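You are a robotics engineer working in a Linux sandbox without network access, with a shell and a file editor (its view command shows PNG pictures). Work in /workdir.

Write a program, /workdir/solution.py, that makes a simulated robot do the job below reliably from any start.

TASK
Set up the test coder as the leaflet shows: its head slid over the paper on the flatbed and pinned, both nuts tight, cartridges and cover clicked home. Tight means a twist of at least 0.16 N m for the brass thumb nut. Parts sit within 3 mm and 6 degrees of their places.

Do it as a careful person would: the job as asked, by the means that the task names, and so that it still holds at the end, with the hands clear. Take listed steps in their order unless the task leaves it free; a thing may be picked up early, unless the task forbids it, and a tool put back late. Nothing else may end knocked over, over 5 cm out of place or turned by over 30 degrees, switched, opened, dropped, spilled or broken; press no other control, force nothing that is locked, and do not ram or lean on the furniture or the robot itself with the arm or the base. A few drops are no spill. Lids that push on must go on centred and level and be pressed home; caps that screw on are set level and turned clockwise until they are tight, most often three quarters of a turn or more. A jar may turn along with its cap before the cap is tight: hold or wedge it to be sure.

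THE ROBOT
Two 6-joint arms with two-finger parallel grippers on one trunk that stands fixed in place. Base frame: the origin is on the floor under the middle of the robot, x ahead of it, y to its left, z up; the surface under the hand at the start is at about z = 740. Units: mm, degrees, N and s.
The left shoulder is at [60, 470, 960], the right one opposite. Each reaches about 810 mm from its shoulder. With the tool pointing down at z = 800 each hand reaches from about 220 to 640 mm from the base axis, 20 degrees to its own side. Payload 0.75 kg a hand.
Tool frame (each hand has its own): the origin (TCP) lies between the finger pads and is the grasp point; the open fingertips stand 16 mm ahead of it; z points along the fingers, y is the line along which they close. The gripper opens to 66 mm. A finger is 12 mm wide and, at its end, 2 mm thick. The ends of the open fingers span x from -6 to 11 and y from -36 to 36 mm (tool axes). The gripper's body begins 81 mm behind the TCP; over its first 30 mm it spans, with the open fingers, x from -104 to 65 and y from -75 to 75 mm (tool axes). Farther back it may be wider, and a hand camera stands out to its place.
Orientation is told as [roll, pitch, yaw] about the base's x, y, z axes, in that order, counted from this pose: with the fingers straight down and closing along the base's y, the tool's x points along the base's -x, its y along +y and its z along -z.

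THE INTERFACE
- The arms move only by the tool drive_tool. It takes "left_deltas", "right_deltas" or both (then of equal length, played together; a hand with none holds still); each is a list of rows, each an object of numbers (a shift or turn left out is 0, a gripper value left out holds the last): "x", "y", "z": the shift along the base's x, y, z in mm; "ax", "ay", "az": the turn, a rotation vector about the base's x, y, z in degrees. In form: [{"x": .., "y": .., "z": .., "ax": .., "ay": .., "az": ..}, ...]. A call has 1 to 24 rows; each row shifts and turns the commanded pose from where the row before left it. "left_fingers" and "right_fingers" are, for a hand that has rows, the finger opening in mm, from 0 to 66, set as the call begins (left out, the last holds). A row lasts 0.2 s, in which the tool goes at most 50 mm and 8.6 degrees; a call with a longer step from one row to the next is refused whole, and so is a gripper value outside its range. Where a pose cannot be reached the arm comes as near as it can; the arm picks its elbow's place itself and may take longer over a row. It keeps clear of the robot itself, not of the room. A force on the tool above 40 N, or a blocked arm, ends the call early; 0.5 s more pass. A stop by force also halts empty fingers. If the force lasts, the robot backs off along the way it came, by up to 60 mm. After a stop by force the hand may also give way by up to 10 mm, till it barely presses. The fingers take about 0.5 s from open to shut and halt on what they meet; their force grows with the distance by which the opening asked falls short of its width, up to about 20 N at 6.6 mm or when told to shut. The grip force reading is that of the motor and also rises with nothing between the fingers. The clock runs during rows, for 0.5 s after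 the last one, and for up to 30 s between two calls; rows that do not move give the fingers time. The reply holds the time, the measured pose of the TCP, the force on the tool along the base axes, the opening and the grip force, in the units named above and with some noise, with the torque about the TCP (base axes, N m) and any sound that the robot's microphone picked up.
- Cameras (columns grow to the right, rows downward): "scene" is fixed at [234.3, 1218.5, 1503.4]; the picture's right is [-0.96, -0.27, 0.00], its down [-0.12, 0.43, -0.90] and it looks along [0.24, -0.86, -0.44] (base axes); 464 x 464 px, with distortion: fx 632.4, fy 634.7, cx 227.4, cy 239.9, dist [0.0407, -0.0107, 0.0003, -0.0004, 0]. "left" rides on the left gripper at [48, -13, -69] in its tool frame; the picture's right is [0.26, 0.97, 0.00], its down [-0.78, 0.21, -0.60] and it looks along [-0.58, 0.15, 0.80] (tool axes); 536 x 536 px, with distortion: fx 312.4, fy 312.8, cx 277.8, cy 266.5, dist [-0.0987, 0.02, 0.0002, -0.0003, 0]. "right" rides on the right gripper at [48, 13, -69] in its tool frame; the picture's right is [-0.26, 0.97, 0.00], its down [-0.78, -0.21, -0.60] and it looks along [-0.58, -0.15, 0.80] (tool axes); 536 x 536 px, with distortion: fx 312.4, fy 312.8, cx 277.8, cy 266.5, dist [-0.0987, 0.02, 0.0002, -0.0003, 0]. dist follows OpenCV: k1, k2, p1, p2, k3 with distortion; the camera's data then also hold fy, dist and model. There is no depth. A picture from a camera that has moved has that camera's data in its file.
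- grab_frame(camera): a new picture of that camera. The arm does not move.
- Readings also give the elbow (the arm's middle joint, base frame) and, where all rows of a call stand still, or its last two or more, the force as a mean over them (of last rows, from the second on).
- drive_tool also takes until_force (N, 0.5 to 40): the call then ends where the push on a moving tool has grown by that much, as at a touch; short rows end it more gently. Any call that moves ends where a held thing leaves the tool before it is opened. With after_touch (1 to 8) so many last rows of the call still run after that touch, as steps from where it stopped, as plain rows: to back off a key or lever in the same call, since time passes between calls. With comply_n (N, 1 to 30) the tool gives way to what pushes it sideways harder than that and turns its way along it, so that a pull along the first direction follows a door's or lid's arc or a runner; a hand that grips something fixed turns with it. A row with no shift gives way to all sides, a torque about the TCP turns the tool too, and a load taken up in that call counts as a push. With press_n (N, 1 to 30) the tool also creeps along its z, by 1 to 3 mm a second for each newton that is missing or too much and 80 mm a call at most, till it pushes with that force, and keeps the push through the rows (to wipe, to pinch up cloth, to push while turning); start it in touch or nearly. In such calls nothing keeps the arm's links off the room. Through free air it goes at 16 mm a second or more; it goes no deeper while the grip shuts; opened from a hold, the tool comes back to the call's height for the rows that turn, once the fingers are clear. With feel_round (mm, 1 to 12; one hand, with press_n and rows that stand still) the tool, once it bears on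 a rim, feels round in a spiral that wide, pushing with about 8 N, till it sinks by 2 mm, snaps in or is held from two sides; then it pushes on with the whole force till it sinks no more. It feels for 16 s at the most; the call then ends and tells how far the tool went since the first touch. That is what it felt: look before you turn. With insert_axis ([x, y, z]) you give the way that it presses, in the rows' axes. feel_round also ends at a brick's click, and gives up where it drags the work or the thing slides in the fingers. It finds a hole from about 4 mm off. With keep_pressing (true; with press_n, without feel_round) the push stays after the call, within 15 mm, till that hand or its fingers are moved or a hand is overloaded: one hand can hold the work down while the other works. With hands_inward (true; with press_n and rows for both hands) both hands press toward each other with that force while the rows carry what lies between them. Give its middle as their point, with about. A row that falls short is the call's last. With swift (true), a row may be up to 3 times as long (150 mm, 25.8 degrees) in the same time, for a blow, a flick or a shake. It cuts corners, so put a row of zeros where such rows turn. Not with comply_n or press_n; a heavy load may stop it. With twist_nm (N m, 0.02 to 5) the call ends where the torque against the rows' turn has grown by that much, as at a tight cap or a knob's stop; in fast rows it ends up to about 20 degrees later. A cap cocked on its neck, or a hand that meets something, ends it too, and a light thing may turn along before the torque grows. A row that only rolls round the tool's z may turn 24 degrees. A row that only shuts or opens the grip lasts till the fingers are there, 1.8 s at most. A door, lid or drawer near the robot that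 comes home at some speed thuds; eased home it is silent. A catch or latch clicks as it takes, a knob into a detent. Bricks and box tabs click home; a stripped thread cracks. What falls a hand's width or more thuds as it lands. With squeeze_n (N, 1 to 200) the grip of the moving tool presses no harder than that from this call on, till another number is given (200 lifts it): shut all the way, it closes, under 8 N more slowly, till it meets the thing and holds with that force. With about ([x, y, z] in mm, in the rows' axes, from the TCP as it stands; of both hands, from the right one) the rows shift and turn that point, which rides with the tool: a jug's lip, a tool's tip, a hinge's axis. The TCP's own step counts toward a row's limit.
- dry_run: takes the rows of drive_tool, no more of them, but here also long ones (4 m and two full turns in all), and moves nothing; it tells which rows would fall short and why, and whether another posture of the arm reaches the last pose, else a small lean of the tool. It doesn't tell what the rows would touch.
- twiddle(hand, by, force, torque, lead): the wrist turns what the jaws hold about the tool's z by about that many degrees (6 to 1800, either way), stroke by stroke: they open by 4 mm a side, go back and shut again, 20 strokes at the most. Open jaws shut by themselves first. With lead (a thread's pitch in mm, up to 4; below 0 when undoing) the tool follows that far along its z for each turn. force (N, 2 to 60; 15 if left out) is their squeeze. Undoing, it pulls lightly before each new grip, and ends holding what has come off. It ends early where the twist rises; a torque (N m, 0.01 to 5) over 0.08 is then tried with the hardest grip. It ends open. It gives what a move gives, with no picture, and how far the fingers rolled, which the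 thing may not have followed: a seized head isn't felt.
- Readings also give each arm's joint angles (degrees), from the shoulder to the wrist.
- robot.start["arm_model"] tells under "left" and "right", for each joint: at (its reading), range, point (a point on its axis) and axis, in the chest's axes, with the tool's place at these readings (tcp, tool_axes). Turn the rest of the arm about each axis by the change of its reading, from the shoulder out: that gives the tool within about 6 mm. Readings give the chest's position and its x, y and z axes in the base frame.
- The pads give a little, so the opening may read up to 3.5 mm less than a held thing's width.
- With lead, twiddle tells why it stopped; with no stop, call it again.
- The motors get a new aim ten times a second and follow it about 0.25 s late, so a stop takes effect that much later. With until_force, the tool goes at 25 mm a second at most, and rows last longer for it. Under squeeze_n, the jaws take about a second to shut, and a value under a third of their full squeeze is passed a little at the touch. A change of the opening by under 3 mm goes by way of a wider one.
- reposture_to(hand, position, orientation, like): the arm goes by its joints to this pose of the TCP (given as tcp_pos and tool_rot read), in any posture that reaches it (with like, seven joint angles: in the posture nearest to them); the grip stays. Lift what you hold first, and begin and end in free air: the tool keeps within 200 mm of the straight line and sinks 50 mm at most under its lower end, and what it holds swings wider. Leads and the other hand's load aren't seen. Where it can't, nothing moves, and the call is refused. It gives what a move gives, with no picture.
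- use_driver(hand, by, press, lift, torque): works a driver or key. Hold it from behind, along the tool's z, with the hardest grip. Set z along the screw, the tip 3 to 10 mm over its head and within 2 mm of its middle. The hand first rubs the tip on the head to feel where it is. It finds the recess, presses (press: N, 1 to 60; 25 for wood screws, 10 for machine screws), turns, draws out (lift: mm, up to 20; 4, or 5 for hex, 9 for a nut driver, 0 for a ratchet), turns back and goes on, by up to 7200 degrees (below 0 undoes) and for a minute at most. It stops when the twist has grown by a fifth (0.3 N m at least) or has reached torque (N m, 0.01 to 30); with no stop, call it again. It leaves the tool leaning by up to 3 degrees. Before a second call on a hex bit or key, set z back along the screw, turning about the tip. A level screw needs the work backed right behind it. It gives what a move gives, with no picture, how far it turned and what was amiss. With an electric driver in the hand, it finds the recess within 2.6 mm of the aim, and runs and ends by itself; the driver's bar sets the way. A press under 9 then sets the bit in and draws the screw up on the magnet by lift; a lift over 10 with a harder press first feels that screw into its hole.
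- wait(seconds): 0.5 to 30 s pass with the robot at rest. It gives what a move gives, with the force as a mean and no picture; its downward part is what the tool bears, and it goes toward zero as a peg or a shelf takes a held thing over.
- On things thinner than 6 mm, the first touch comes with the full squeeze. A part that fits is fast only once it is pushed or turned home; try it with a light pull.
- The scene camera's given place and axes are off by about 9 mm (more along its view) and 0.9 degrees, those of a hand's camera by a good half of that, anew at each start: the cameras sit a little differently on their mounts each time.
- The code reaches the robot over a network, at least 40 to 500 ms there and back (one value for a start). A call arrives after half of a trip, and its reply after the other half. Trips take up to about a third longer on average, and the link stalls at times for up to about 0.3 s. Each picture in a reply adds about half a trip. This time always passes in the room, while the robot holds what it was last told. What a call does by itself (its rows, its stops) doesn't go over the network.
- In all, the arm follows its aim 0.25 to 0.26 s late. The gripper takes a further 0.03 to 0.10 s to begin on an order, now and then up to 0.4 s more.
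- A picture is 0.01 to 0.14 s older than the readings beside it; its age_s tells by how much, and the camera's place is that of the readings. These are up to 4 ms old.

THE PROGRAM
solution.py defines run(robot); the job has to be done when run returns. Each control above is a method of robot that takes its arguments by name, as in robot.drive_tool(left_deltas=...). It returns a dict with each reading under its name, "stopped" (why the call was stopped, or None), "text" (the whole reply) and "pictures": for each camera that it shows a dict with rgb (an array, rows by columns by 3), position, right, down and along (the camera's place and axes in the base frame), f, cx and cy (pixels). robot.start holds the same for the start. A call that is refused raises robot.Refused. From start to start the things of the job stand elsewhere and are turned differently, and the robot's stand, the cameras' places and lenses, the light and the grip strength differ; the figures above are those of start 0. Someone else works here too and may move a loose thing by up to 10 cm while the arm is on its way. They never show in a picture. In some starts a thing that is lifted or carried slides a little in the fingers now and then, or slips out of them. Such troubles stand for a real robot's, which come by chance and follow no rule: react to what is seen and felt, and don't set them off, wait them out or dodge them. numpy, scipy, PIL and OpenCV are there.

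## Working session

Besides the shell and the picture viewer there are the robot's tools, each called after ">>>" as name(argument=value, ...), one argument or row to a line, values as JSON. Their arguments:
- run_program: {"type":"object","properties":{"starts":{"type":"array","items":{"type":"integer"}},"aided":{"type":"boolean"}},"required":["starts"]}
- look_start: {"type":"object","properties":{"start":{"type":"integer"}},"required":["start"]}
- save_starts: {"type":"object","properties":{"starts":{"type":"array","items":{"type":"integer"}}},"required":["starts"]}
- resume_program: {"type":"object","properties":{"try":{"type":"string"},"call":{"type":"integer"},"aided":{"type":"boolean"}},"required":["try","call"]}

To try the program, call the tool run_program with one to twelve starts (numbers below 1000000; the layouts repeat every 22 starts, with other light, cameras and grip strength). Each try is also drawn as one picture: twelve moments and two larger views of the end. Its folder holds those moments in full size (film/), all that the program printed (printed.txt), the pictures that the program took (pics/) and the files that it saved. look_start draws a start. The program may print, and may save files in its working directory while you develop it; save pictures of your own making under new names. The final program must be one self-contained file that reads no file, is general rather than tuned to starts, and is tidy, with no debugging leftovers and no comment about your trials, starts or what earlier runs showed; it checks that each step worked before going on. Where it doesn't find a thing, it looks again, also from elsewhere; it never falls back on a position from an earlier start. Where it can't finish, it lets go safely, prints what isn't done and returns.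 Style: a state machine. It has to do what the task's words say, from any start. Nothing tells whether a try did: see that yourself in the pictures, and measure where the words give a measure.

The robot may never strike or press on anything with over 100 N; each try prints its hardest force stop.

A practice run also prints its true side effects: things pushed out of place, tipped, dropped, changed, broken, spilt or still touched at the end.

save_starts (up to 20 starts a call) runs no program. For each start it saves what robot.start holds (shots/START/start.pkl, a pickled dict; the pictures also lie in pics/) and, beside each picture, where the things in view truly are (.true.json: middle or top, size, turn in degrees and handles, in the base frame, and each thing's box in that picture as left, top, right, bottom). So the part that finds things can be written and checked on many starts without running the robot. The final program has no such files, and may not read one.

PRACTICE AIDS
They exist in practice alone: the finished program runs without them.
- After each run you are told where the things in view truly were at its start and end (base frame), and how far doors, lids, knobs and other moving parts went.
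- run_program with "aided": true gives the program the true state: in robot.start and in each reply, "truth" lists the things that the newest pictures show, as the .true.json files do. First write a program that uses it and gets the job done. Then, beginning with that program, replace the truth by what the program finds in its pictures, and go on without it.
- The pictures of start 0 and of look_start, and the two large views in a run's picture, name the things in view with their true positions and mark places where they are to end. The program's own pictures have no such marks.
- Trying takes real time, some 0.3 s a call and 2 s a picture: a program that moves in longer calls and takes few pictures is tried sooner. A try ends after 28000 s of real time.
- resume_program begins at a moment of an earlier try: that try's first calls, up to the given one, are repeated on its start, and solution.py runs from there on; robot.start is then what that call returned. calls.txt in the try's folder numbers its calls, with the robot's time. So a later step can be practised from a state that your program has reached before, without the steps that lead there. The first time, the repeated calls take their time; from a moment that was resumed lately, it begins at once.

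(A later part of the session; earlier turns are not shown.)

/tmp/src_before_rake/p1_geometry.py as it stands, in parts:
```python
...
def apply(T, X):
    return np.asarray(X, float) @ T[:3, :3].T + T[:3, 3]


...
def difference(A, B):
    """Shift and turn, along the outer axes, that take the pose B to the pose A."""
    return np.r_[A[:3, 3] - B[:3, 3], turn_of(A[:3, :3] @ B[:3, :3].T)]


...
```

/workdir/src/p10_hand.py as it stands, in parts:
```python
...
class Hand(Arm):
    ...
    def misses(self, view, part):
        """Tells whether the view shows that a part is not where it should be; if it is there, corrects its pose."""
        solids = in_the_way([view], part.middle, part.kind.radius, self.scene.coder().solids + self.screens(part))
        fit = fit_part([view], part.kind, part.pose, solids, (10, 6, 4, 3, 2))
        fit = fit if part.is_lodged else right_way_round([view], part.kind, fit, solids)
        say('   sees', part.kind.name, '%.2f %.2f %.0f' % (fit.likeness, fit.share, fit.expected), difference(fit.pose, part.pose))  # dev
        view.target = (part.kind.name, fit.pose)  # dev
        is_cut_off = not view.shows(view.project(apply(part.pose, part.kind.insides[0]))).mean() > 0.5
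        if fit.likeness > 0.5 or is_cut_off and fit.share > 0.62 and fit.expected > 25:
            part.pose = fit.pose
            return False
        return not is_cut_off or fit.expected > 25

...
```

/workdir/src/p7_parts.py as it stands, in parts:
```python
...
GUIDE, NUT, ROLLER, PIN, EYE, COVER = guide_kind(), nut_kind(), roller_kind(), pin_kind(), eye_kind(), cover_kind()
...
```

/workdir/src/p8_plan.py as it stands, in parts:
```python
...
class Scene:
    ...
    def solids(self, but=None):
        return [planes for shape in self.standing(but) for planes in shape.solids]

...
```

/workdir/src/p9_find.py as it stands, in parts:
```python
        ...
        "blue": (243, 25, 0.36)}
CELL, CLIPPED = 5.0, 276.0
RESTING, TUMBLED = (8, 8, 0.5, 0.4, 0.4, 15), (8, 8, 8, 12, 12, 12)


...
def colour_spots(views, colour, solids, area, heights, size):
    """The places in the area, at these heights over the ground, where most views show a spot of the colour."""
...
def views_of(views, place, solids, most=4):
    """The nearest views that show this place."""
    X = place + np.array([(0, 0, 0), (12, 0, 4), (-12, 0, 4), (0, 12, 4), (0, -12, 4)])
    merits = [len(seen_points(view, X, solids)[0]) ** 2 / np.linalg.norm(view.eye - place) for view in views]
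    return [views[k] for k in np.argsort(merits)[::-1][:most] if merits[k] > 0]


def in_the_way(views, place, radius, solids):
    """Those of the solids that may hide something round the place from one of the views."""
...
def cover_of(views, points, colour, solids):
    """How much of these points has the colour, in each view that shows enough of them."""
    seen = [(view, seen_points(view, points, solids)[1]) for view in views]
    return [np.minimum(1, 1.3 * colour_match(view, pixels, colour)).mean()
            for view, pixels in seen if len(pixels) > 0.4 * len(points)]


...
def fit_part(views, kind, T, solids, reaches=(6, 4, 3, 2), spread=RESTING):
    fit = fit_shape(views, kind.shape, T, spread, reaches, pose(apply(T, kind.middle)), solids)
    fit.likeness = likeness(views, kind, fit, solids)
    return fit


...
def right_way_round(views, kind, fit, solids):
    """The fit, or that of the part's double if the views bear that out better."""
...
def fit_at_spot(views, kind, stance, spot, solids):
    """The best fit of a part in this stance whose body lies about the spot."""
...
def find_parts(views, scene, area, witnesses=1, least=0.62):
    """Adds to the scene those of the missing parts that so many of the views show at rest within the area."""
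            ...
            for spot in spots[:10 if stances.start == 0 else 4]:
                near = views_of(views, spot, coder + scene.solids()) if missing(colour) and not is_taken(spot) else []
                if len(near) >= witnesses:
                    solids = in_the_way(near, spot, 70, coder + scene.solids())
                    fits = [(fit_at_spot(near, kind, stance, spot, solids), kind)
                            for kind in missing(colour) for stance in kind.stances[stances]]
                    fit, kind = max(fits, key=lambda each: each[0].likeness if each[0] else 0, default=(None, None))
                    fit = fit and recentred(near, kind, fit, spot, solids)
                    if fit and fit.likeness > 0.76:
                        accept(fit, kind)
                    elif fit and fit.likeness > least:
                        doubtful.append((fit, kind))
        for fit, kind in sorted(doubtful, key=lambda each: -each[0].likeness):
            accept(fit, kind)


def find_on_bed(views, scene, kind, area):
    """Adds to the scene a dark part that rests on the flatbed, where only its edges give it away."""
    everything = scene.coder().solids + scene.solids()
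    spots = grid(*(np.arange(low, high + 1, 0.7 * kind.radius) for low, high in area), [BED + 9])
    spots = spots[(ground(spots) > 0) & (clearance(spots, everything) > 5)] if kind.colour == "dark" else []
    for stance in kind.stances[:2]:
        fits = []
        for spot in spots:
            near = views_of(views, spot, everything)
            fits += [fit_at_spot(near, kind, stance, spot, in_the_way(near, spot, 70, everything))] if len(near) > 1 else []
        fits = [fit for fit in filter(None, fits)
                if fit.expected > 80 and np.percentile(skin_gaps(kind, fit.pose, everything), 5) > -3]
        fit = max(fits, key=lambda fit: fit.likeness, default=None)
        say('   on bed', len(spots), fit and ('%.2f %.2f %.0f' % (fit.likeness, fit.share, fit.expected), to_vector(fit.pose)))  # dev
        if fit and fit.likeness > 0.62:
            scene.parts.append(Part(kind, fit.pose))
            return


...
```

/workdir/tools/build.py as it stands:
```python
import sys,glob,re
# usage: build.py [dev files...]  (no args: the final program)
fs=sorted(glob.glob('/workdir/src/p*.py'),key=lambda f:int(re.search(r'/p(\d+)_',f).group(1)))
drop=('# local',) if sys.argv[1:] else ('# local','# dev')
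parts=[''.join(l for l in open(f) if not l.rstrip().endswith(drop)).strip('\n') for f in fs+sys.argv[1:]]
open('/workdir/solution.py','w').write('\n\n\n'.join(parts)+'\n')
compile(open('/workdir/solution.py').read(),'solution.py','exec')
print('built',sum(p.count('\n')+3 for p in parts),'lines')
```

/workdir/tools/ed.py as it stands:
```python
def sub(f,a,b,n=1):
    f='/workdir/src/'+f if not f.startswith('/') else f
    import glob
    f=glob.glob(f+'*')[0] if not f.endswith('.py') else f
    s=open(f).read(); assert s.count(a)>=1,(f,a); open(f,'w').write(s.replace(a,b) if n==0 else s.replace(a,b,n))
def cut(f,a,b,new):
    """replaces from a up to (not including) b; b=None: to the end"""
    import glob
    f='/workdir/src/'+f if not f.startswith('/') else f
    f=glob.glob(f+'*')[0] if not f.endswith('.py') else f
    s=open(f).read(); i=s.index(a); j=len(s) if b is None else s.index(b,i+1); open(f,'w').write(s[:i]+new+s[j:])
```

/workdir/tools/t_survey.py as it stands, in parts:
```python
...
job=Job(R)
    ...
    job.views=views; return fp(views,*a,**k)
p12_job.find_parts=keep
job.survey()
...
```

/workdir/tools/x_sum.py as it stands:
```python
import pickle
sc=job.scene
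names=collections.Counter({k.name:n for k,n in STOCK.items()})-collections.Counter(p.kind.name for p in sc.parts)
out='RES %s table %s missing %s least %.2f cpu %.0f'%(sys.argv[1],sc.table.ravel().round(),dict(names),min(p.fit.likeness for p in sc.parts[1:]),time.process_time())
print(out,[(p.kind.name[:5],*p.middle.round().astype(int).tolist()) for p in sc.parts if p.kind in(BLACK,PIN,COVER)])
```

View /workdir/view/a.png

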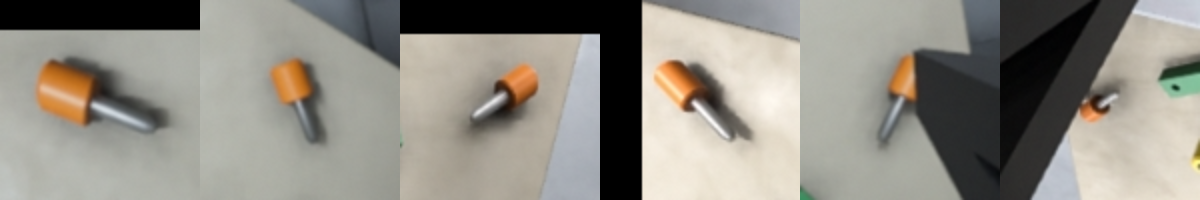

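```bash
cd /workdir/tools && cat > x_pin2.py <<'E'
scene=job.scene; views=job.views
scene.parts=[p for p in scene.parts if p.kind is not PIN]
coder=scene.coder().solids
spots=colour_spots(views,'orange',coder+scene.solids(),scene.table,(9,),6)
for spot in spots[:3]:
    near=views_of(views,spot,coder+scene.solids())
    if near:
        sol=in_the_way(near,spot,70,coder+scene.solids())
        f=fit_at_spot(near,PIN,PIN.stances[0],spot,sol)
        if f:
            bare=[np.round(np.mean(cover_of(near,apply(f.pose,p),'table',sol) or 0),2) for p in PIN.insides]
            singles=[fit_part([v],PIN,f.pose,sol) for v in near]
            print('RES',sys.argv[1],spot,len(near),'%.2f %.2f %.0f'%(f.likeness,f.share,f.expected),'bare %.2f %.2f'%tuple(bare),apply(f.pose,PIN.middle),' '.join('%.2f/%.1f'%(s.likeness,np.linalg.norm(difference(s.pose,f.pose)[:3])) for s in singles))
E
sed -i 's/^p12_job.find_parts=keep/p12_job.find_parts=keep if not os.environ.get("QUICK") else lambda views,*a,**k: setattr(job,"views",views)/' t_survey.py
(for r in 038_start473 038_start409 038_start424 038_start434 032_start313 032_start317 032_start324 032_start325 032_start311 026_start71; do echo $r; done) | QUICK=1 OMP_NUM_THREADS=1 timeout 560 xargs -P2 -I{} sh -c 'python3 t_survey.py {} x_pin2.py 2>&1 | grep -E "^RES|Error" | cut -c1-200'
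```

```text
RES 038_start473 [-129.1 -269.7    9. ] 4 0.54 0.58 178 bare 0.01 0.21 [-119.5 -259.5    9.9] 0.56/0.9 0.68/0.4 0.62/3.6 0.48/3.9
RES 038_start409 [  77.3 -152.4    9. ] 4 0.56 0.75 147 bare 0.00 0.05 [  65.2 -145.7    9.9] 0.36/0.5 0.41/1.3 0.52/1.3 0.54/1.0
RES 038_start424 [  50.5 -417.9    9. ] 4 0.62 0.69 167 bare 0.00 0.36 [  60.4 -404.5    9.9] 0.59/0.7 0.62/0.1 0.63/1.2 0.62/0.9
RES 038_start434 [ -15.5 -333.1    9. ] 4 0.61 0.67 162 bare 0.00 0.31 [ -27.4 -344.7    9.9] 0.64/0.3 0.63/0.3 0.61/1.2 0.59/3.2
RES 032_start313 [   0.9 -174.8    9. ] 4 0.62 0.69 130 bare 0.00 0.32 [ -15.7 -176.9    9.9] 0.60/2.7 0.67/1.7 0.76/1.3 0.66/0.6
RES 032_start317 [ -94.2 -394.2    9. ] 4 0.57 0.64 178 bare 0.00 0.34 [ -83.3 -403.6   10. ] 0.65/1.3 0.60/0.3 0.56/0.8 0.53/0.6
RES 032_start324 [ -18.2 -336.2    9. ] 4 0.62 0.76 147 bare 0.00 0.66 [ -27.1 -344.9    9.9] 0.75/0.6 0.61/0.7 0.63/0.3 0.57/2.2
RES 032_start325 [  12.6 -142.     9. ] 4 0.56 0.65 149 bare 0.00 0.48 [   7.6 -155.7   10. ] 0.56/1.3 0.58/1.0 0.59/0.7 0.57/0.5
RES 032_start311 [209.1 119.8   9. ] 4 0.74 0.82 117 bare 0.00 0.33 [200.1 107.2   9.9] 0.65/0.3 0.72/0.7 0.73/1.0 0.66/0.6
RES 026_start71 [  -4.3 -175.5    9. ] 4 0.60 0.64 154 bare 0.00 0.17 [ -15.9 -177.8    9.9] 0.62/3.0 0.62/1.6 0.68/3.4 0.70/0.7
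```

```bash
cd /workdir && grep -n "least" src/p9_find.py src/p12_job.py | cut -c1-150; awk -F'[][]' '$2>=352 && $2<=380' runs/038_start409/say.txt | grep -vE "orient|STATE" | cut -c1-170 | head -20; grep -h "sees" runs/03[028]_*/say.txt | awk '{n=NF; for(i=1;i<=NF;i++) if($i ~ /^[01]\.[0-9][0-9]$/){print $3,$i; break}}' | sort | awk '{k=$1; c[k]++; if($2<0.62) s[k]=s[k]" "$2} END{for(k in c) print k,c[k],s[k]}'
```

```text
src/p9_find.py:6:# For each colour, as seen against the table's: the hue, how far it may stray, the least strength.
src/p9_find.py:32:    hue, stray, least = HUES[colour]
src/p9_find.py:34:    return ramp((np.hypot(a, b) - least) / 0.12) * ramp((stray - off) / 8)
src/p9_find.py:214:def find_parts(views, scene, area, witnesses=1, least=0.62):
src/p9_find.py:245:                    elif fit and fit.likeness > least:
[353]    sees lock pin 0.71 0.76 78 [-0.4 -2.9 -0.   0.  -0.   2.1]
[357]   pick miss3 [ 0.8 -0.2  0.6] tight [-4.6 -2.1  1.8]
[358]   body gap 10.2
[358]   shut 6.6 of 8.0
[360]    askew 0.62 27 [-0.2  0.1  0.4  0.1 -8.2 -1.6] flat would be [6. 0. 1.]
[360] REST cost 8.4 [  -6.  -359.3    9.9  -80.3   61.4   80.3] lean 9
[363]    askew 0.66 25 [ 1.   0.1  0.1 -0.  -1.1  0.8] flat would be [6. 0. 1.]
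[365]   set down [-0.2 -0.3  0.9]
[367] FETCH lock pin right cost 7.3 3.7 direct width 20 lean 45 [ -12.7 -335.5    9.9] 
[369]    sees lock pin 0.32 0.51 98 [ -25.3   72.     0.    -0.     0.  -179.3]
[369] TROUBLE the lock pin is not where it was
[372]    head 0.00 0 [0.  0.3 0.  0.  0.  0. ]
[378] found [('lock pin', array([ -16.6, -336.6,   10. ]), np.float64(5.757773208617905e-05))]
[378] FETCH lock pin right cost 7.4 4.0 direct width 20 lean 45 [ -16.6 -336.6   10. ] 
[380]    sees lock pin 0.77 0.81 65 [-1.6 -1.4  0.1  0.   0.  -2.1]
lock 66  0.17 0.19 0.32 0.32 0.33 0.35 0.38 0.39 0.39 0.52 0.56
red 40  0.56 0.60 0.61
thumb 94  0.00 0.00 0.00 0.05 0.05 0.06 0.57
roller 32 
photo 51 
paper 66  0.00 0.00 0.00
cover 41  0.57
black 37  0.00
blue 36  0.55 0.59
```

```bash
cd /workdir && grep -H -A1 -E "sees lock pin 0\.[0-5]" runs/03[028]_*/say.txt | sed 's/runs\///; s/\/say.txt//' | grep -v "^--" | cut -c1-130
```

```text
030_start117:[313]    sees lock pin 0.39 0.83 49 [-1.6 -0.9  0.  -0.  -0.  -2.3]
030_start117-[313] FETCH lock pin left cost 23.4 13.4 rough width 8.0 lean 40 [197.7  84.2   9.9] [  5.3 -22.4 -33.7   0.9   3.1  
030_start183:[309]    sees lock pin 0.39 0.87 25 [-64.5  40.9  -0.    0.   -0.  179.1]
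030_start183-[313]   pick miss3 [ 0.5 -1.5  2.6] tight [-3.3  2.1  2.6]
030_start183:[329]    sees lock pin 0.17 0.18 73 [ 0.3  1.2  0.  -0.  -0.   5. ]
030_start183-[329] TROUBLE the lock pin is not where it was
030_start227:[307]    sees lock pin 0.38 0.84 56 [-1.5 -1.1 -0.  -0.  -0.  -2.1]
030_start227-[311]   pick miss3 [ 0.7 -1.   1.6] tight [-6.6  4.1  2.6]
030_start227:[321]    sees lock pin 0.19 0.20 69 [ -68.5   34.3    0.     0.    -0.  -173.6]
030_start227-[321] TROUBLE the lock pin is not where it was
030_start249:[301]    sees lock pin 0.32 0.73 48 [-1.3 -1.1  0.  -0.  -0.  -2.3]
030_start249-[301] FETCH lock pin left cost 23.6 13.6 rough width 8.0 lean 37 [197.9  84.1   9.9] [  8.4 -20.2 -32.2   1.4   3.6  
030_start249:[303]    sees lock pin 0.33 0.75 54 [ 0.1  0.1  0.  -0.  -0.   0. ]
030_start249-[307]   pick miss3 [1.5 0.2 0.5] tight [-10.7   8.6   4.3]
030_start249:[318]    sees lock pin 0.56 0.64 96 [ 69.  -34.   -0.   -0.    0.  179.9]
030_start249-[318] FETCH lock pin left cost 22.1 6.1 rough width 8.0 lean 22 [202.  172.2   9.8] [ -5.6   0.1 -21.7   6.3   2.1  2
030_start95:[303]    sees lock pin 0.35 0.76 51 [-0.2  0.9 -0.  -0.  -0.   0.7]
030_start95-[307]   pick miss3 [ 0.8 -0.1  1.7] tight [-5.8  4.7  2.6]
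032_start324:[326]    sees lock pin 0.52 0.60 96 [-0.7  1.6 -0.   0.  -0.  -1.6]
032_start324-[330]   pick miss3 [ 0.1  0.3 -0.1] tight [0.3 0.6 1.9]
038_start409:[369]    sees lock pin 0.32 0.51 98 [ -25.3   72.     0.    -0.     0.  -179.3]
038_start409-[369] TROUBLE the lock pin is not where it was
```

```bash
cd /workdir && PYTHONPATH=tools python3 - <<'E'
from ed import *
sub('p10_', '''        fit = fit if part.is_lodged else right_way_round([view], part.kind, fit, solids)
''', '''        turned = fit if part.is_lodged else right_way_round([view], part.kind, fit, solids)
        fit = turned if turned.likeness > 0.5 else fit
''')
sub('p9_', '''def find_parts(views, scene, area, witnesses=1, least=0.62):''', '''def find_parts(views, scene, area, witnesses=1):''')
sub('p9_', '''                    elif fit and fit.likeness > least:
''', '''                    elif fit and fit.likeness > (FAINT_LIKENESS if kind is PIN else FAIR_LIKENESS):
''')
sub('p9_', '''                    if fit and fit.likeness > 0.76:
''', '''                    if fit and fit.likeness > SURE_LIKENESS:
''')
sub('p9_', '''        if fit and fit.likeness > 0.62:
            scene.parts.append''', '''        if fit and fit.likeness > FAIR_LIKENESS:
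            scene.parts.append''')
sub('p9_', '''CELL, CLIPPED = 5.0, 276.0
''', '''CELL, CLIPPED = 5.0, 276.0
SURE_LIKENESS, FAIR_LIKENESS, FAINT_LIKENESS = 0.76, 0.62, 0.52  # the last for the pin, whose shank mirrors the table
''')
E
cd tools; (for r in 038_start473 038_start409 032_start325 038_start497 032_start317 031_start1004; do echo $r; done) | OMP_NUM_THREADS=1 timeout 570 xargs -P2 -I{} sh -c 'python3 t_survey.py {} x_sum.py 2>&1 | grep -E "^RES|Error" | cut -c1-260'
```

```text
RES 038_start473 table [-164.  381. -550.  650.] missing {} least 0.54 cpu 74 [('lock ', -119, -259, 10), ('black', -103, 337, 30), ('cover', 146, 407, 25)]
RES 038_start409 table [-168.  327. -542.  648.] missing {} least 0.56 cpu 83 [('lock ', 65, -146, 10), ('cover', 149, 340, 25), ('black', 24, 258, 30)]
RES 032_start325 table [-162.  368. -547.  648.] missing {} least 0.56 cpu 57 [('lock ', 8, -156, 10), ('black', 177, 96, 30), ('cover', -94, 386, 25)]
RES 038_start497 table [-165.  325. -548.  647.] missing {} least 0.68 cpu 63 [('lock ', 65, -145, 10), ('cover', 149, 340, 25), ('black', 25, 257, 30)]
RES 032_start317 table [-164.  371. -549.  646.] missing {} least 0.57 cpu 63 [('lock ', -83, -404, 10), ('cover', 164, 297, 25), ('black', -61, 285, 30)]
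RES 031_start1004 table [-161.  379. -548.  647.] missing {} least 0.78 cpu 71 [('lock ', 200, 13, 10), ('black', -1, 269, 30), ('cover', -43, 370, 25)]
```

```bash
cd /workdir && python3 tools/build.py && python3 tools/unused.py; awk 'length>125' solution.py | wc -l; grep -cE "\bsay\b|# dev|# local|pickle" solution.py; cp -r src bak/src_039; cp solution.py bak/final_039.py; timeout 100 python3 -c "import solution; print('ok')"
```

```text
built 2813 lines
0
0
ok
```

>>> run_program(
  starts=[1012,1013,1014,1015,1016,1017,1018,1019,1020,1021,1022],
)

```text
start 1012: the program ran to its end; ended at 1596 s after 706 calls; force stops 0; side effects: none; picture: runs/039_start1012/film.png
truly, at the start (base frame, mm): paper guide middle [455.0, -339.0, 748.0], turned -179.0 degrees; paper guide middle [368.0, -336.0, 748.0], turned -68.0 degrees; hold-down roller middle [512.0, -400.0, 760.0], turned -90.0 degrees; lock pin middle [513.0, -550.0, 750.0], turned 41.0 degrees; photo eye middle [323.0, -495.0, 764.0], turned 35.0 degrees; brass thumb nut middle [702.0, -384.0, 748.0], turned 137.0 degrees; brass thumb nut middle [665.0, -308.0, 748.0], turned -40.0 degrees; print cartridge middle [548.0, 191.0, 770.0], turned -59.0 degrees; print cartridge middle [330.0, 117.0, 770.0], turned 127.0 degrees; print cartridge middle [640.0, 74.0, 770.0], turned -120.0 degrees; head cover middle [376.0, 285.0, 765.0], turned 101.0 degrees; coder head middle [524.0, -3.0, 807.0], slid to 0.0 (shut 0.0, open 215.0)
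truly, at the end (base frame, mm): paper guide middle [411.0, -211.0, 770.0], turned -90.0 degrees; paper guide middle [411.0, -88.0, 770.0], turned 90.0 degrees; hold-down roller middle [353.0, -149.0, 773.0], turned -90.0 degrees; photo eye middle [484.0, -93.0, 806.0], turned 124.0 degrees; brass thumb nut middle [395.0, -211.0, 786.0], turned -27.0 degrees; brass thumb nut middle [395.0, -89.0, 786.0], turned -132.0 degrees; head cover middle [484.0, -150.0, 833.0], turned 90.0 degrees
truly, parts that move: coder head slides from 0 (shut) to 215 (open) mm: 0 at the start, 0 to 145.4 on the way, 145.2 at the end
The coder is set up.

start 1013: the program ran to its end; ended at 1329 s after 588 calls; force stops 0; side effects: none; picture: runs/039_start1013/film.png
truly, at the start (base frame, mm): paper guide middle [333.0, -373.0, 748.0], turned 64.0 degrees; paper guide middle [378.0, -305.0, 748.0], turned 75.0 degrees; hold-down roller middle [512.0, -300.0, 760.0], turned -90.0 degrees; lock pin middle [643.0, -318.0, 750.0], turned -8.0 degrees; photo eye middle [368.0, -254.0, 764.0], turned 136.0 degrees; brass thumb nut middle [721.0, -194.0, 748.0], turned 35.0 degrees; brass thumb nut middle [490.0, -427.0, 748.0], turned -162.0 degrees; print cartridge middle [509.0, 314.0, 770.0], turned 129.0 degrees; print cartridge middle [398.0, 329.0, 770.0], turned 41.0 degrees; print cartridge middle [498.0, 235.0, 770.0], turned -18.0 degrees; head cover middle [473.0, 468.0, 765.0], turned -32.0 degrees; coder head middle [524.0, 97.0, 807.0], slid to 0.0 (shut 0.0, open 215.0)
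truly, at the end (base frame, mm): paper guide middle [411.0, 11.0, 770.0], turned -90.0 degrees; paper guide middle [411.0, -111.0, 770.0], turned -90.0 degrees; hold-down roller middle [353.0, -51.0, 773.0], turned -90.0 degrees; lock pin middle [564.0, -51.0, 858.0], turned 165.0 degrees; photo eye middle [484.0, 7.0, 806.0], turned 31.0 degrees; brass thumb nut middle [395.0, -111.0, 786.0], turned -164.0 degrees; brass thumb nut middle [395.0, 11.0, 786.0], turned 81.0 degrees; head cover middle [484.0, -50.0, 833.0], turned 90.0 degrees
truly, parts that move: coder head slides from 0 (shut) to 215 (open) mm: 0 at the start, 0 to 146.4 on the way, 145.1 at the end
The coder is set up.

start 1014: the program ran to its end; ended at 1348 s after 541 calls; force stops 0; side effects: none; picture: runs/039_start1014/film.png
truly, at the start (base frame, mm): paper guide middle [663.0, -130.0, 748.0], turned -7.0 degrees; paper guide middle [328.0, -293.0, 748.0], turned -160.0 degrees; hold-down roller middle [462.0, -250.0, 760.0], turned -90.0 degrees; lock pin middle [386.0, -333.0, 750.0], turned -156.0 degrees; photo eye middle [685.0, -287.0, 764.0], turned 55.0 degrees; brass thumb nut middle [339.0, -416.0, 748.0], turned 151.0 degrees; brass thumb nut middle [374.0, -223.0, 748.0], turned -162.0 degrees; print cartridge middle [289.0, 411.0, 770.0], turned -166.0 degrees; print cartridge middle [295.0, 352.0, 770.0], turned -61.0 degrees; print cartridge middle [621.0, -31.0, 770.0], turned 38.0 degrees; head cover middle [471.0, 315.0, 765.0], turned -141.0 degrees; coder head middle [474.0, 147.0, 807.0], slid to 0.0 (shut 0.0, open 215.0)
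truly, at the end (base frame, mm): paper guide middle [361.0, -61.0, 770.0], turned -90.0 degrees; paper guide middle [361.0, 62.0, 770.0], turned 90.0 degrees; hold-down roller middle [304.0, 1.0, 773.0], turned 90.0 degrees; photo eye middle [434.0, 57.0, 806.0], turned -50.0 degrees; brass thumb nut middle [345.0, -61.0, 786.0], turned -36.0 degrees; brass thumb nut middle [345.0, 61.0, 786.0], turned 52.0 degrees; head cover middle [434.0, 0.0, 833.0], turned 90.0 degrees
truly, parts that move: coder head slides from 0 (shut) to 215 (open) mm: 0 at the start, 0 to 145.5 on the way, 144.9 at the end
The coder is set up.

start 1015: the program ran to its end; ended at 1380 s after 578 calls; force stops 0; side effects: none; picture: runs/039_start1015/film.png
truly, at the start (base frame, mm): paper guide middle [602.0, -327.0, 748.0], turned 93.0 degrees; paper guide middle [392.0, -374.0, 748.0], turned 104.0 degrees; hold-down roller middle [462.0, -450.0, 760.0], turned -90.0 degrees; photo eye middle [333.0, -417.0, 764.0], turned -99.0 degrees; brass thumb nut middle [396.0, -518.0, 748.0], turned -112.0 degrees; brass thumb nut middle [679.0, -498.0, 748.0], turned -164.0 degrees; print cartridge middle [550.0, 103.0, 770.0], turned 32.0 degrees; print cartridge middle [348.0, 102.0, 770.0], turned -26.0 degrees; print cartridge middle [672.0, -112.0, 770.0], turned 87.0 degrees; head cover middle [432.0, 259.0, 765.0], turned -137.0 degrees; folded yellow t-shirt middle [436.0, 835.0, 771.0], turned -89.0 degrees; folded yellow t-shirt middle [439.0, 839.0, 750.0], turned -91.0 degrees; coder head middle [474.0, -53.0, 807.0], slid to 0.0 (shut 0.0, open 215.0)
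truly, at the end (base frame, mm): paper guide middle [361.0, -261.0, 770.0], turned -90.0 degrees; paper guide middle [362.0, -139.0, 770.0], turned -90.0 degrees; hold-down roller middle [303.0, -200.0, 773.0], turned -90.0 degrees; brass thumb nut middle [345.0, -139.0, 786.0], turned 162.0 degrees; brass thumb nut middle [345.0, -261.0, 786.0], turned 37.0 degrees; head cover middle [434.0, -200.0, 833.0], turned 90.0 degrees; coder head middle [474.0, -198.0, 807.0], slid to 145.1 (shut 0.0, open 215.0)
truly, parts that move: coder head slides from 0 (shut) to 215 (open) mm: 0 at the start, 0 to 145.3 on the way, 145.1 at the end
The coder is set up.

start 1016: the program ran to its end; ended at 1536 s after 599 calls; force stops 0; side effects: none; picture: runs/039_start1016/film.png
truly, at the start (base frame, mm): paper guide middle [325.0, -268.0, 748.0], turned 82.0 degrees; paper guide middle [409.0, -325.0, 748.0], turned 59.0 degrees; hold-down roller middle [512.0, -350.0, 760.0], turned -90.0 degrees; lock pin middle [642.0, -364.0, 750.0], turned -85.0 degrees; photo eye middle [695.0, -438.0, 764.0], turned 158.0 degrees; brass thumb nut middle [382.0, -532.0, 748.0], turned 44.0 degrees; brass thumb nut middle [391.0, -383.0, 748.0], turned 36.0 degrees; print cartridge middle [641.0, 19.0, 770.0], turned 82.0 degrees; print cartridge middle [378.0, 245.0, 770.0], turned 151.0 degrees; print cartridge middle [498.0, 328.0, 770.0], turned -130.0 degrees; head cover middle [542.0, 201.0, 765.0], turned -9.0 degrees; coder head middle [524.0, 47.0, 807.0], slid to 0.0 (shut 0.0, open 215.0)
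truly, at the end (base frame, mm): paper guide middle [412.0, -160.0, 770.0], turned -90.0 degrees; paper guide middle [411.0, -38.0, 770.0], turned -90.0 degrees; hold-down roller middle [353.0, -100.0, 773.0], turned 90.0 degrees; lock pin middle [565.0, -100.0, 858.0], turned 75.0 degrees; photo eye middle [484.0, -44.0, 806.0], turned -110.0 degrees; brass thumb nut middle [395.0, -161.0, 786.0], turned -4.0 degrees; brass thumb nut middle [395.0, -39.0, 786.0], turned -160.0 degrees; head cover middle [484.0, -100.0, 833.0], turned 90.0 degrees
truly, parts that move: coder head slides from 0 (shut) to 215 (open) mm: 0 at the start, 0 to 145.6 on the way, 145.2 at the end
The coder is set up.

start 1017: the program ran to its end; ended at 1108 s after 483 calls; force stops 0; side effects: none; picture: runs/039_start1017/film.png
truly, at the start (base frame, mm): paper guide middle [721.0, -245.0, 748.0], turned 19.0 degrees; paper guide middle [346.0, -416.0, 748.0], turned 130.0 degrees; hold-down roller middle [462.0, -250.0, 760.0], turned -90.0 degrees; lock pin middle [383.0, -177.0, 750.0], turned -89.0 degrees; photo eye middle [597.0, -219.0, 764.0], turned 118.0 degrees; brass thumb nut middle [398.0, -313.0, 748.0], turned -138.0 degrees; brass thumb nut middle [379.0, -197.0, 748.0], turned 107.0 degrees; print cartridge middle [447.0, 284.0, 770.0], turned -19.0 degrees; print cartridge middle [325.0, 504.0, 770.0], turned -36.0 degrees; print cartridge middle [383.0, 441.0, 770.0], turned 109.0 degrees; head cover middle [328.0, 312.0, 765.0], turned 134.0 degrees; coder head middle [474.0, 147.0, 807.0], slid to 0.0 (shut 0.0, open 215.0)
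truly, at the end (base frame, mm): paper guide middle [361.0, -61.0, 770.0], turned 89.0 degrees; paper guide middle [362.0, 62.0, 770.0], turned -91.0 degrees; hold-down roller middle [303.0, 0.0, 773.0], turned -90.0 degrees; lock pin middle [515.0, 0.0, 858.0], turned 10.0 degrees; photo eye middle [434.0, 57.0, 806.0], turned 105.0 degrees; brass thumb nut middle [345.0, 61.0, 786.0], turned -107.0 degrees; brass thumb nut middle [345.0, -61.0, 786.0], turned 21.0 degrees; head cover middle [434.0, 0.0, 833.0], turned 90.0 degrees
truly, parts that move: coder head slides from 0 (shut) to 215 (open) mm: 0 at the start, 0 to 145.6 on the way, 145.1 at the end
The coder is set up.

start 1018: the program ran to its end; ended at 1230 s after 509 calls; force stops 0; side effects: none; picture: runs/039_start1018/film.png
truly, at the start (base frame, mm): paper guide middle [395.0, -314.0, 748.0], turned 157.0 degrees; paper guide middle [637.0, -191.0, 748.0], turned 45.0 degrees; hold-down roller middle [462.0, -350.0, 760.0], turned -90.0 degrees; lock pin middle [461.0, -505.0, 750.0], turned -26.0 degrees; photo eye middle [268.0, -222.0, 764.0], turned -47.0 degrees; brass thumb nut middle [377.0, -539.0, 748.0], turned -158.0 degrees; brass thumb nut middle [311.0, -326.0, 748.0], turned 60.0 degrees; print cartridge middle [342.0, 245.0, 770.0], turned 126.0 degrees; print cartridge middle [366.0, 176.0, 770.0], turned 50.0 degrees; print cartridge middle [630.0, 25.0, 770.0], turned 36.0 degrees; head cover middle [508.0, 232.0, 765.0], turned 119.0 degrees; coder head middle [474.0, 47.0, 807.0], slid to 0.0 (shut 0.0, open 215.0)
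truly, at the end (base frame, mm): paper guide middle [360.0, -40.0, 770.0], turned 90.0 degrees; paper guide middle [361.0, -161.0, 770.0], turned -89.0 degrees; hold-down roller middle [302.0, -100.0, 773.0], turned -90.0 degrees; lock pin middle [514.0, -100.0, 858.0], turned 89.0 degrees; photo eye middle [434.0, -43.0, 806.0], turned 28.0 degrees; brass thumb nut middle [345.0, -39.0, 786.0], turned 55.0 degrees; brass thumb nut middle [345.0, -161.0, 786.0], turned -154.0 degrees; head cover middle [434.0, -100.0, 833.0], turned 90.0 degrees
truly, parts that move: coder head slides from 0 (shut) to 215 (open) mm: 0 at the start, 0 to 145.5 on the way, 144.6 at the end
The coder is set up.

start 1019: the program ran to its end; ended at 1107 s after 494 calls; force stops 0; side effects: none; picture: runs/039_start1019/film.png
truly, at the start (base frame, mm): paper guide middle [351.0, -349.0, 748.0], turned -162.0 degrees; paper guide middle [626.0, -230.0, 748.0], turned -37.0 degrees; hold-down roller middle [462.0, -300.0, 760.0], turned -90.0 degrees; lock pin middle [598.0, 33.0, 750.0], turned -124.0 degrees; photo eye middle [331.0, -447.0, 764.0], turned 20.0 degrees; brass thumb nut middle [359.0, -226.0, 748.0], turned -127.0 degrees; brass thumb nut middle [309.0, -258.0, 748.0], turned -177.0 degrees; print cartridge middle [504.0, 229.0, 770.0], turned 174.0 degrees; print cartridge middle [437.0, 243.0, 770.0], turned 76.0 degrees; print cartridge middle [385.0, 346.0, 770.0], turned -110.0 degrees; head cover middle [539.0, 311.0, 765.0], turned 1.0 degrees; coder head middle [474.0, 97.0, 807.0], slid to 0.0 (shut 0.0, open 215.0)
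truly, at the end (base frame, mm): paper guide middle [360.0, 10.0, 770.0], turned 90.0 degrees; paper guide middle [361.0, -111.0, 770.0], turned -90.0 degrees; hold-down roller middle [302.0, -49.0, 773.0], turned -90.0 degrees; lock pin middle [514.0, -51.0, 858.0], turned 26.0 degrees; photo eye middle [434.0, 7.0, 806.0], turned 38.0 degrees; brass thumb nut middle [345.0, -111.0, 786.0], turned -33.0 degrees; brass thumb nut middle [345.0, 11.0, 786.0], turned -29.0 degrees; head cover middle [434.0, -50.0, 833.0], turned 90.0 degrees
truly, parts that move: coder head slides from 0 (shut) to 215 (open) mm: 0 at the start, 0 to 146.4 on the way, 145.1 at the end
The coder is set up.

start 1020: the program ran to its end; ended at 1222 s after 495 calls; force stops 0; side effects: none; picture: runs/039_start1020/film.png
truly, at the start (base frame, mm): paper guide middle [609.0, -273.0, 748.0], turned 163.0 degrees; paper guide middle [366.0, -184.0, 748.0], turned -73.0 degrees; hold-down roller middle [462.0, -250.0, 760.0], turned -90.0 degrees; lock pin middle [283.0, -170.0, 750.0], turned 99.0 degrees; photo eye middle [426.0, -391.0, 764.0], turned 43.0 degrees; brass thumb nut middle [374.0, -351.0, 748.0], turned 168.0 degrees; brass thumb nut middle [668.0, -217.0, 748.0], turned -154.0 degrees; print cartridge middle [414.0, 286.0, 770.0], turned -71.0 degrees; print cartridge middle [487.0, 323.0, 770.0], turned 26.0 degrees; print cartridge middle [317.0, 456.0, 770.0], turned 86.0 degrees; head cover middle [431.0, 479.0, 765.0], turned 91.0 degrees; coder head middle [474.0, 147.0, 807.0], slid to 0.0 (shut 0.0, open 215.0)
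truly, at the end (base frame, mm): paper guide middle [361.0, 62.0, 770.0], turned 90.0 degrees; paper guide middle [361.0, -61.0, 770.0], turned -90.0 degrees; hold-down roller middle [304.0, 1.0, 773.0], turned 90.0 degrees; lock pin middle [514.0, 0.0, 858.0], turned 104.0 degrees; photo eye middle [434.0, 57.0, 806.0], turned 76.0 degrees; brass thumb nut middle [345.0, 61.0, 786.0], turned -117.0 degrees; brass thumb nut middle [345.0, -61.0, 786.0], turned 146.0 degrees; head cover middle [434.0, 0.0, 833.0], turned 90.0 degrees
truly, parts that move: coder head slides from 0 (shut) to 215 (open) mm: 0 at the start, 0 to 145.8 on the way, 145 at the end
The coder is set up.

start 1021: the program ran to its end; ended at 1088 s after 505 calls; force stops 0; side effects: none; picture: runs/039_start1021/film.png
truly, at the start (base frame, mm): paper guide middle [284.0, -84.0, 748.0], turned 117.0 degrees; paper guide middle [322.0, -210.0, 748.0], turned 93.0 degrees; hold-down roller middle [462.0, -150.0, 760.0], turned -90.0 degrees; lock pin middle [316.0, -303.0, 750.0], turned -124.0 degrees; photo eye middle [568.0, -223.0, 764.0], turned -94.0 degrees; brass thumb nut middle [394.0, -68.0, 748.0], turned 96.0 degrees; brass thumb nut middle [321.0, -164.0, 748.0], turned 76.0 degrees; print cartridge middle [339.0, 384.0, 770.0], turned 150.0 degrees; print cartridge middle [597.0, 297.0, 770.0], turned 96.0 degrees; print cartridge middle [314.0, 609.0, 770.0], turned -37.0 degrees; head cover middle [563.0, 396.0, 765.0], turned 87.0 degrees; coder head middle [474.0, 247.0, 807.0], slid to 0.0 (shut 0.0, open 215.0)
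truly, at the end (base frame, mm): paper guide middle [361.0, 161.0, 770.0], turned -90.0 degrees; paper guide middle [361.0, 40.0, 770.0], turned -90.0 degrees; hold-down roller middle [304.0, 101.0, 773.0], turned 90.0 degrees; lock pin middle [514.0, 100.0, 858.0], turned 121.0 degrees; photo eye middle [434.0, 157.0, 806.0], turned -77.0 degrees; brass thumb nut middle [345.0, 161.0, 786.0], turned 175.0 degrees; brass thumb nut middle [345.0, 39.0, 786.0], turned -156.0 degrees; head cover middle [434.0, 100.0, 833.0], turned 90.0 degrees
truly, parts that move: coder head slides from 0 (shut) to 215 (open) mm: 0 at the start, 0 to 145.4 on the way, 145 at the end
The coder is set up.

start 1022: the program ran to its end; ended at 1182 s after 512 calls; force stops 0; side effects: none; picture: runs/039_start1022/film.png
truly, at the start (base frame, mm): paper guide middle [395.0, -260.0, 748.0], turned 88.0 degrees; paper guide middle [427.0, -346.0, 748.0], turned 14.0 degrees; hold-down roller middle [512.0, -300.0, 760.0], turned -90.0 degrees; lock pin middle [389.0, -205.0, 750.0], turned 31.0 degrees; photo eye middle [321.0, -180.0, 764.0], turned -104.0 degrees; brass thumb nut middle [678.0, -201.0, 748.0], turned -180.0 degrees; brass thumb nut middle [307.0, -228.0, 748.0], turned 142.0 degrees; print cartridge middle [692.0, 175.0, 770.0], turned 150.0 degrees; print cartridge middle [299.0, 97.0, 770.0], turned 4.0 degrees; print cartridge middle [437.0, 243.0, 770.0], turned -3.0 degrees; head cover middle [617.0, 363.0, 765.0], turned 32.0 degrees; coder head middle [524.0, 97.0, 807.0], slid to 0.0 (shut 0.0, open 215.0)
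truly, at the end (base frame, mm): paper guide middle [412.0, -111.0, 770.0], turned 89.0 degrees; paper guide middle [411.0, 11.0, 770.0], turned -90.0 degrees; hold-down roller middle [353.0, -50.0, 773.0], turned 90.0 degrees; lock pin middle [564.0, -50.0, 858.0], turned 91.0 degrees; photo eye middle [484.0, 7.0, 806.0], turned -89.0 degrees; brass thumb nut middle [395.0, -111.0, 786.0], turned 60.0 degrees; brass thumb nut middle [395.0, 11.0, 786.0], turned 24.0 degrees; head cover middle [484.0, -50.0, 833.0], turned 90.0 degrees
truly, parts that move: coder head slides from 0 (shut) to 215 (open) mm: 0 at the start, 0 to 145.5 on the way, 145.3 at the end
The coder is set up.
```

```bash
cd /workdir; ls -la solution.py bak/final_039.py; cmp solution.py bak/final_039.py && echo same; ls runs | tail -15; ls runs/039_start1012 | head -20
```

```text
-rw-r--r-- 1 agent agent 142423 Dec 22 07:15 bak/final_039.py
-rw-r--r-- 1 agent agent 142423 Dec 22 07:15 solution.py
same
038_start459
038_start473
038_start496
038_start497
039_start1012
039_start1013
039_start1014
039_start1015
039_start1016
039_start1017
039_start1018
039_start1019
039_start1020
039_start1021
039_start1022
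calls.txt
film
film.png
pics
printed.txt
solution.py
```

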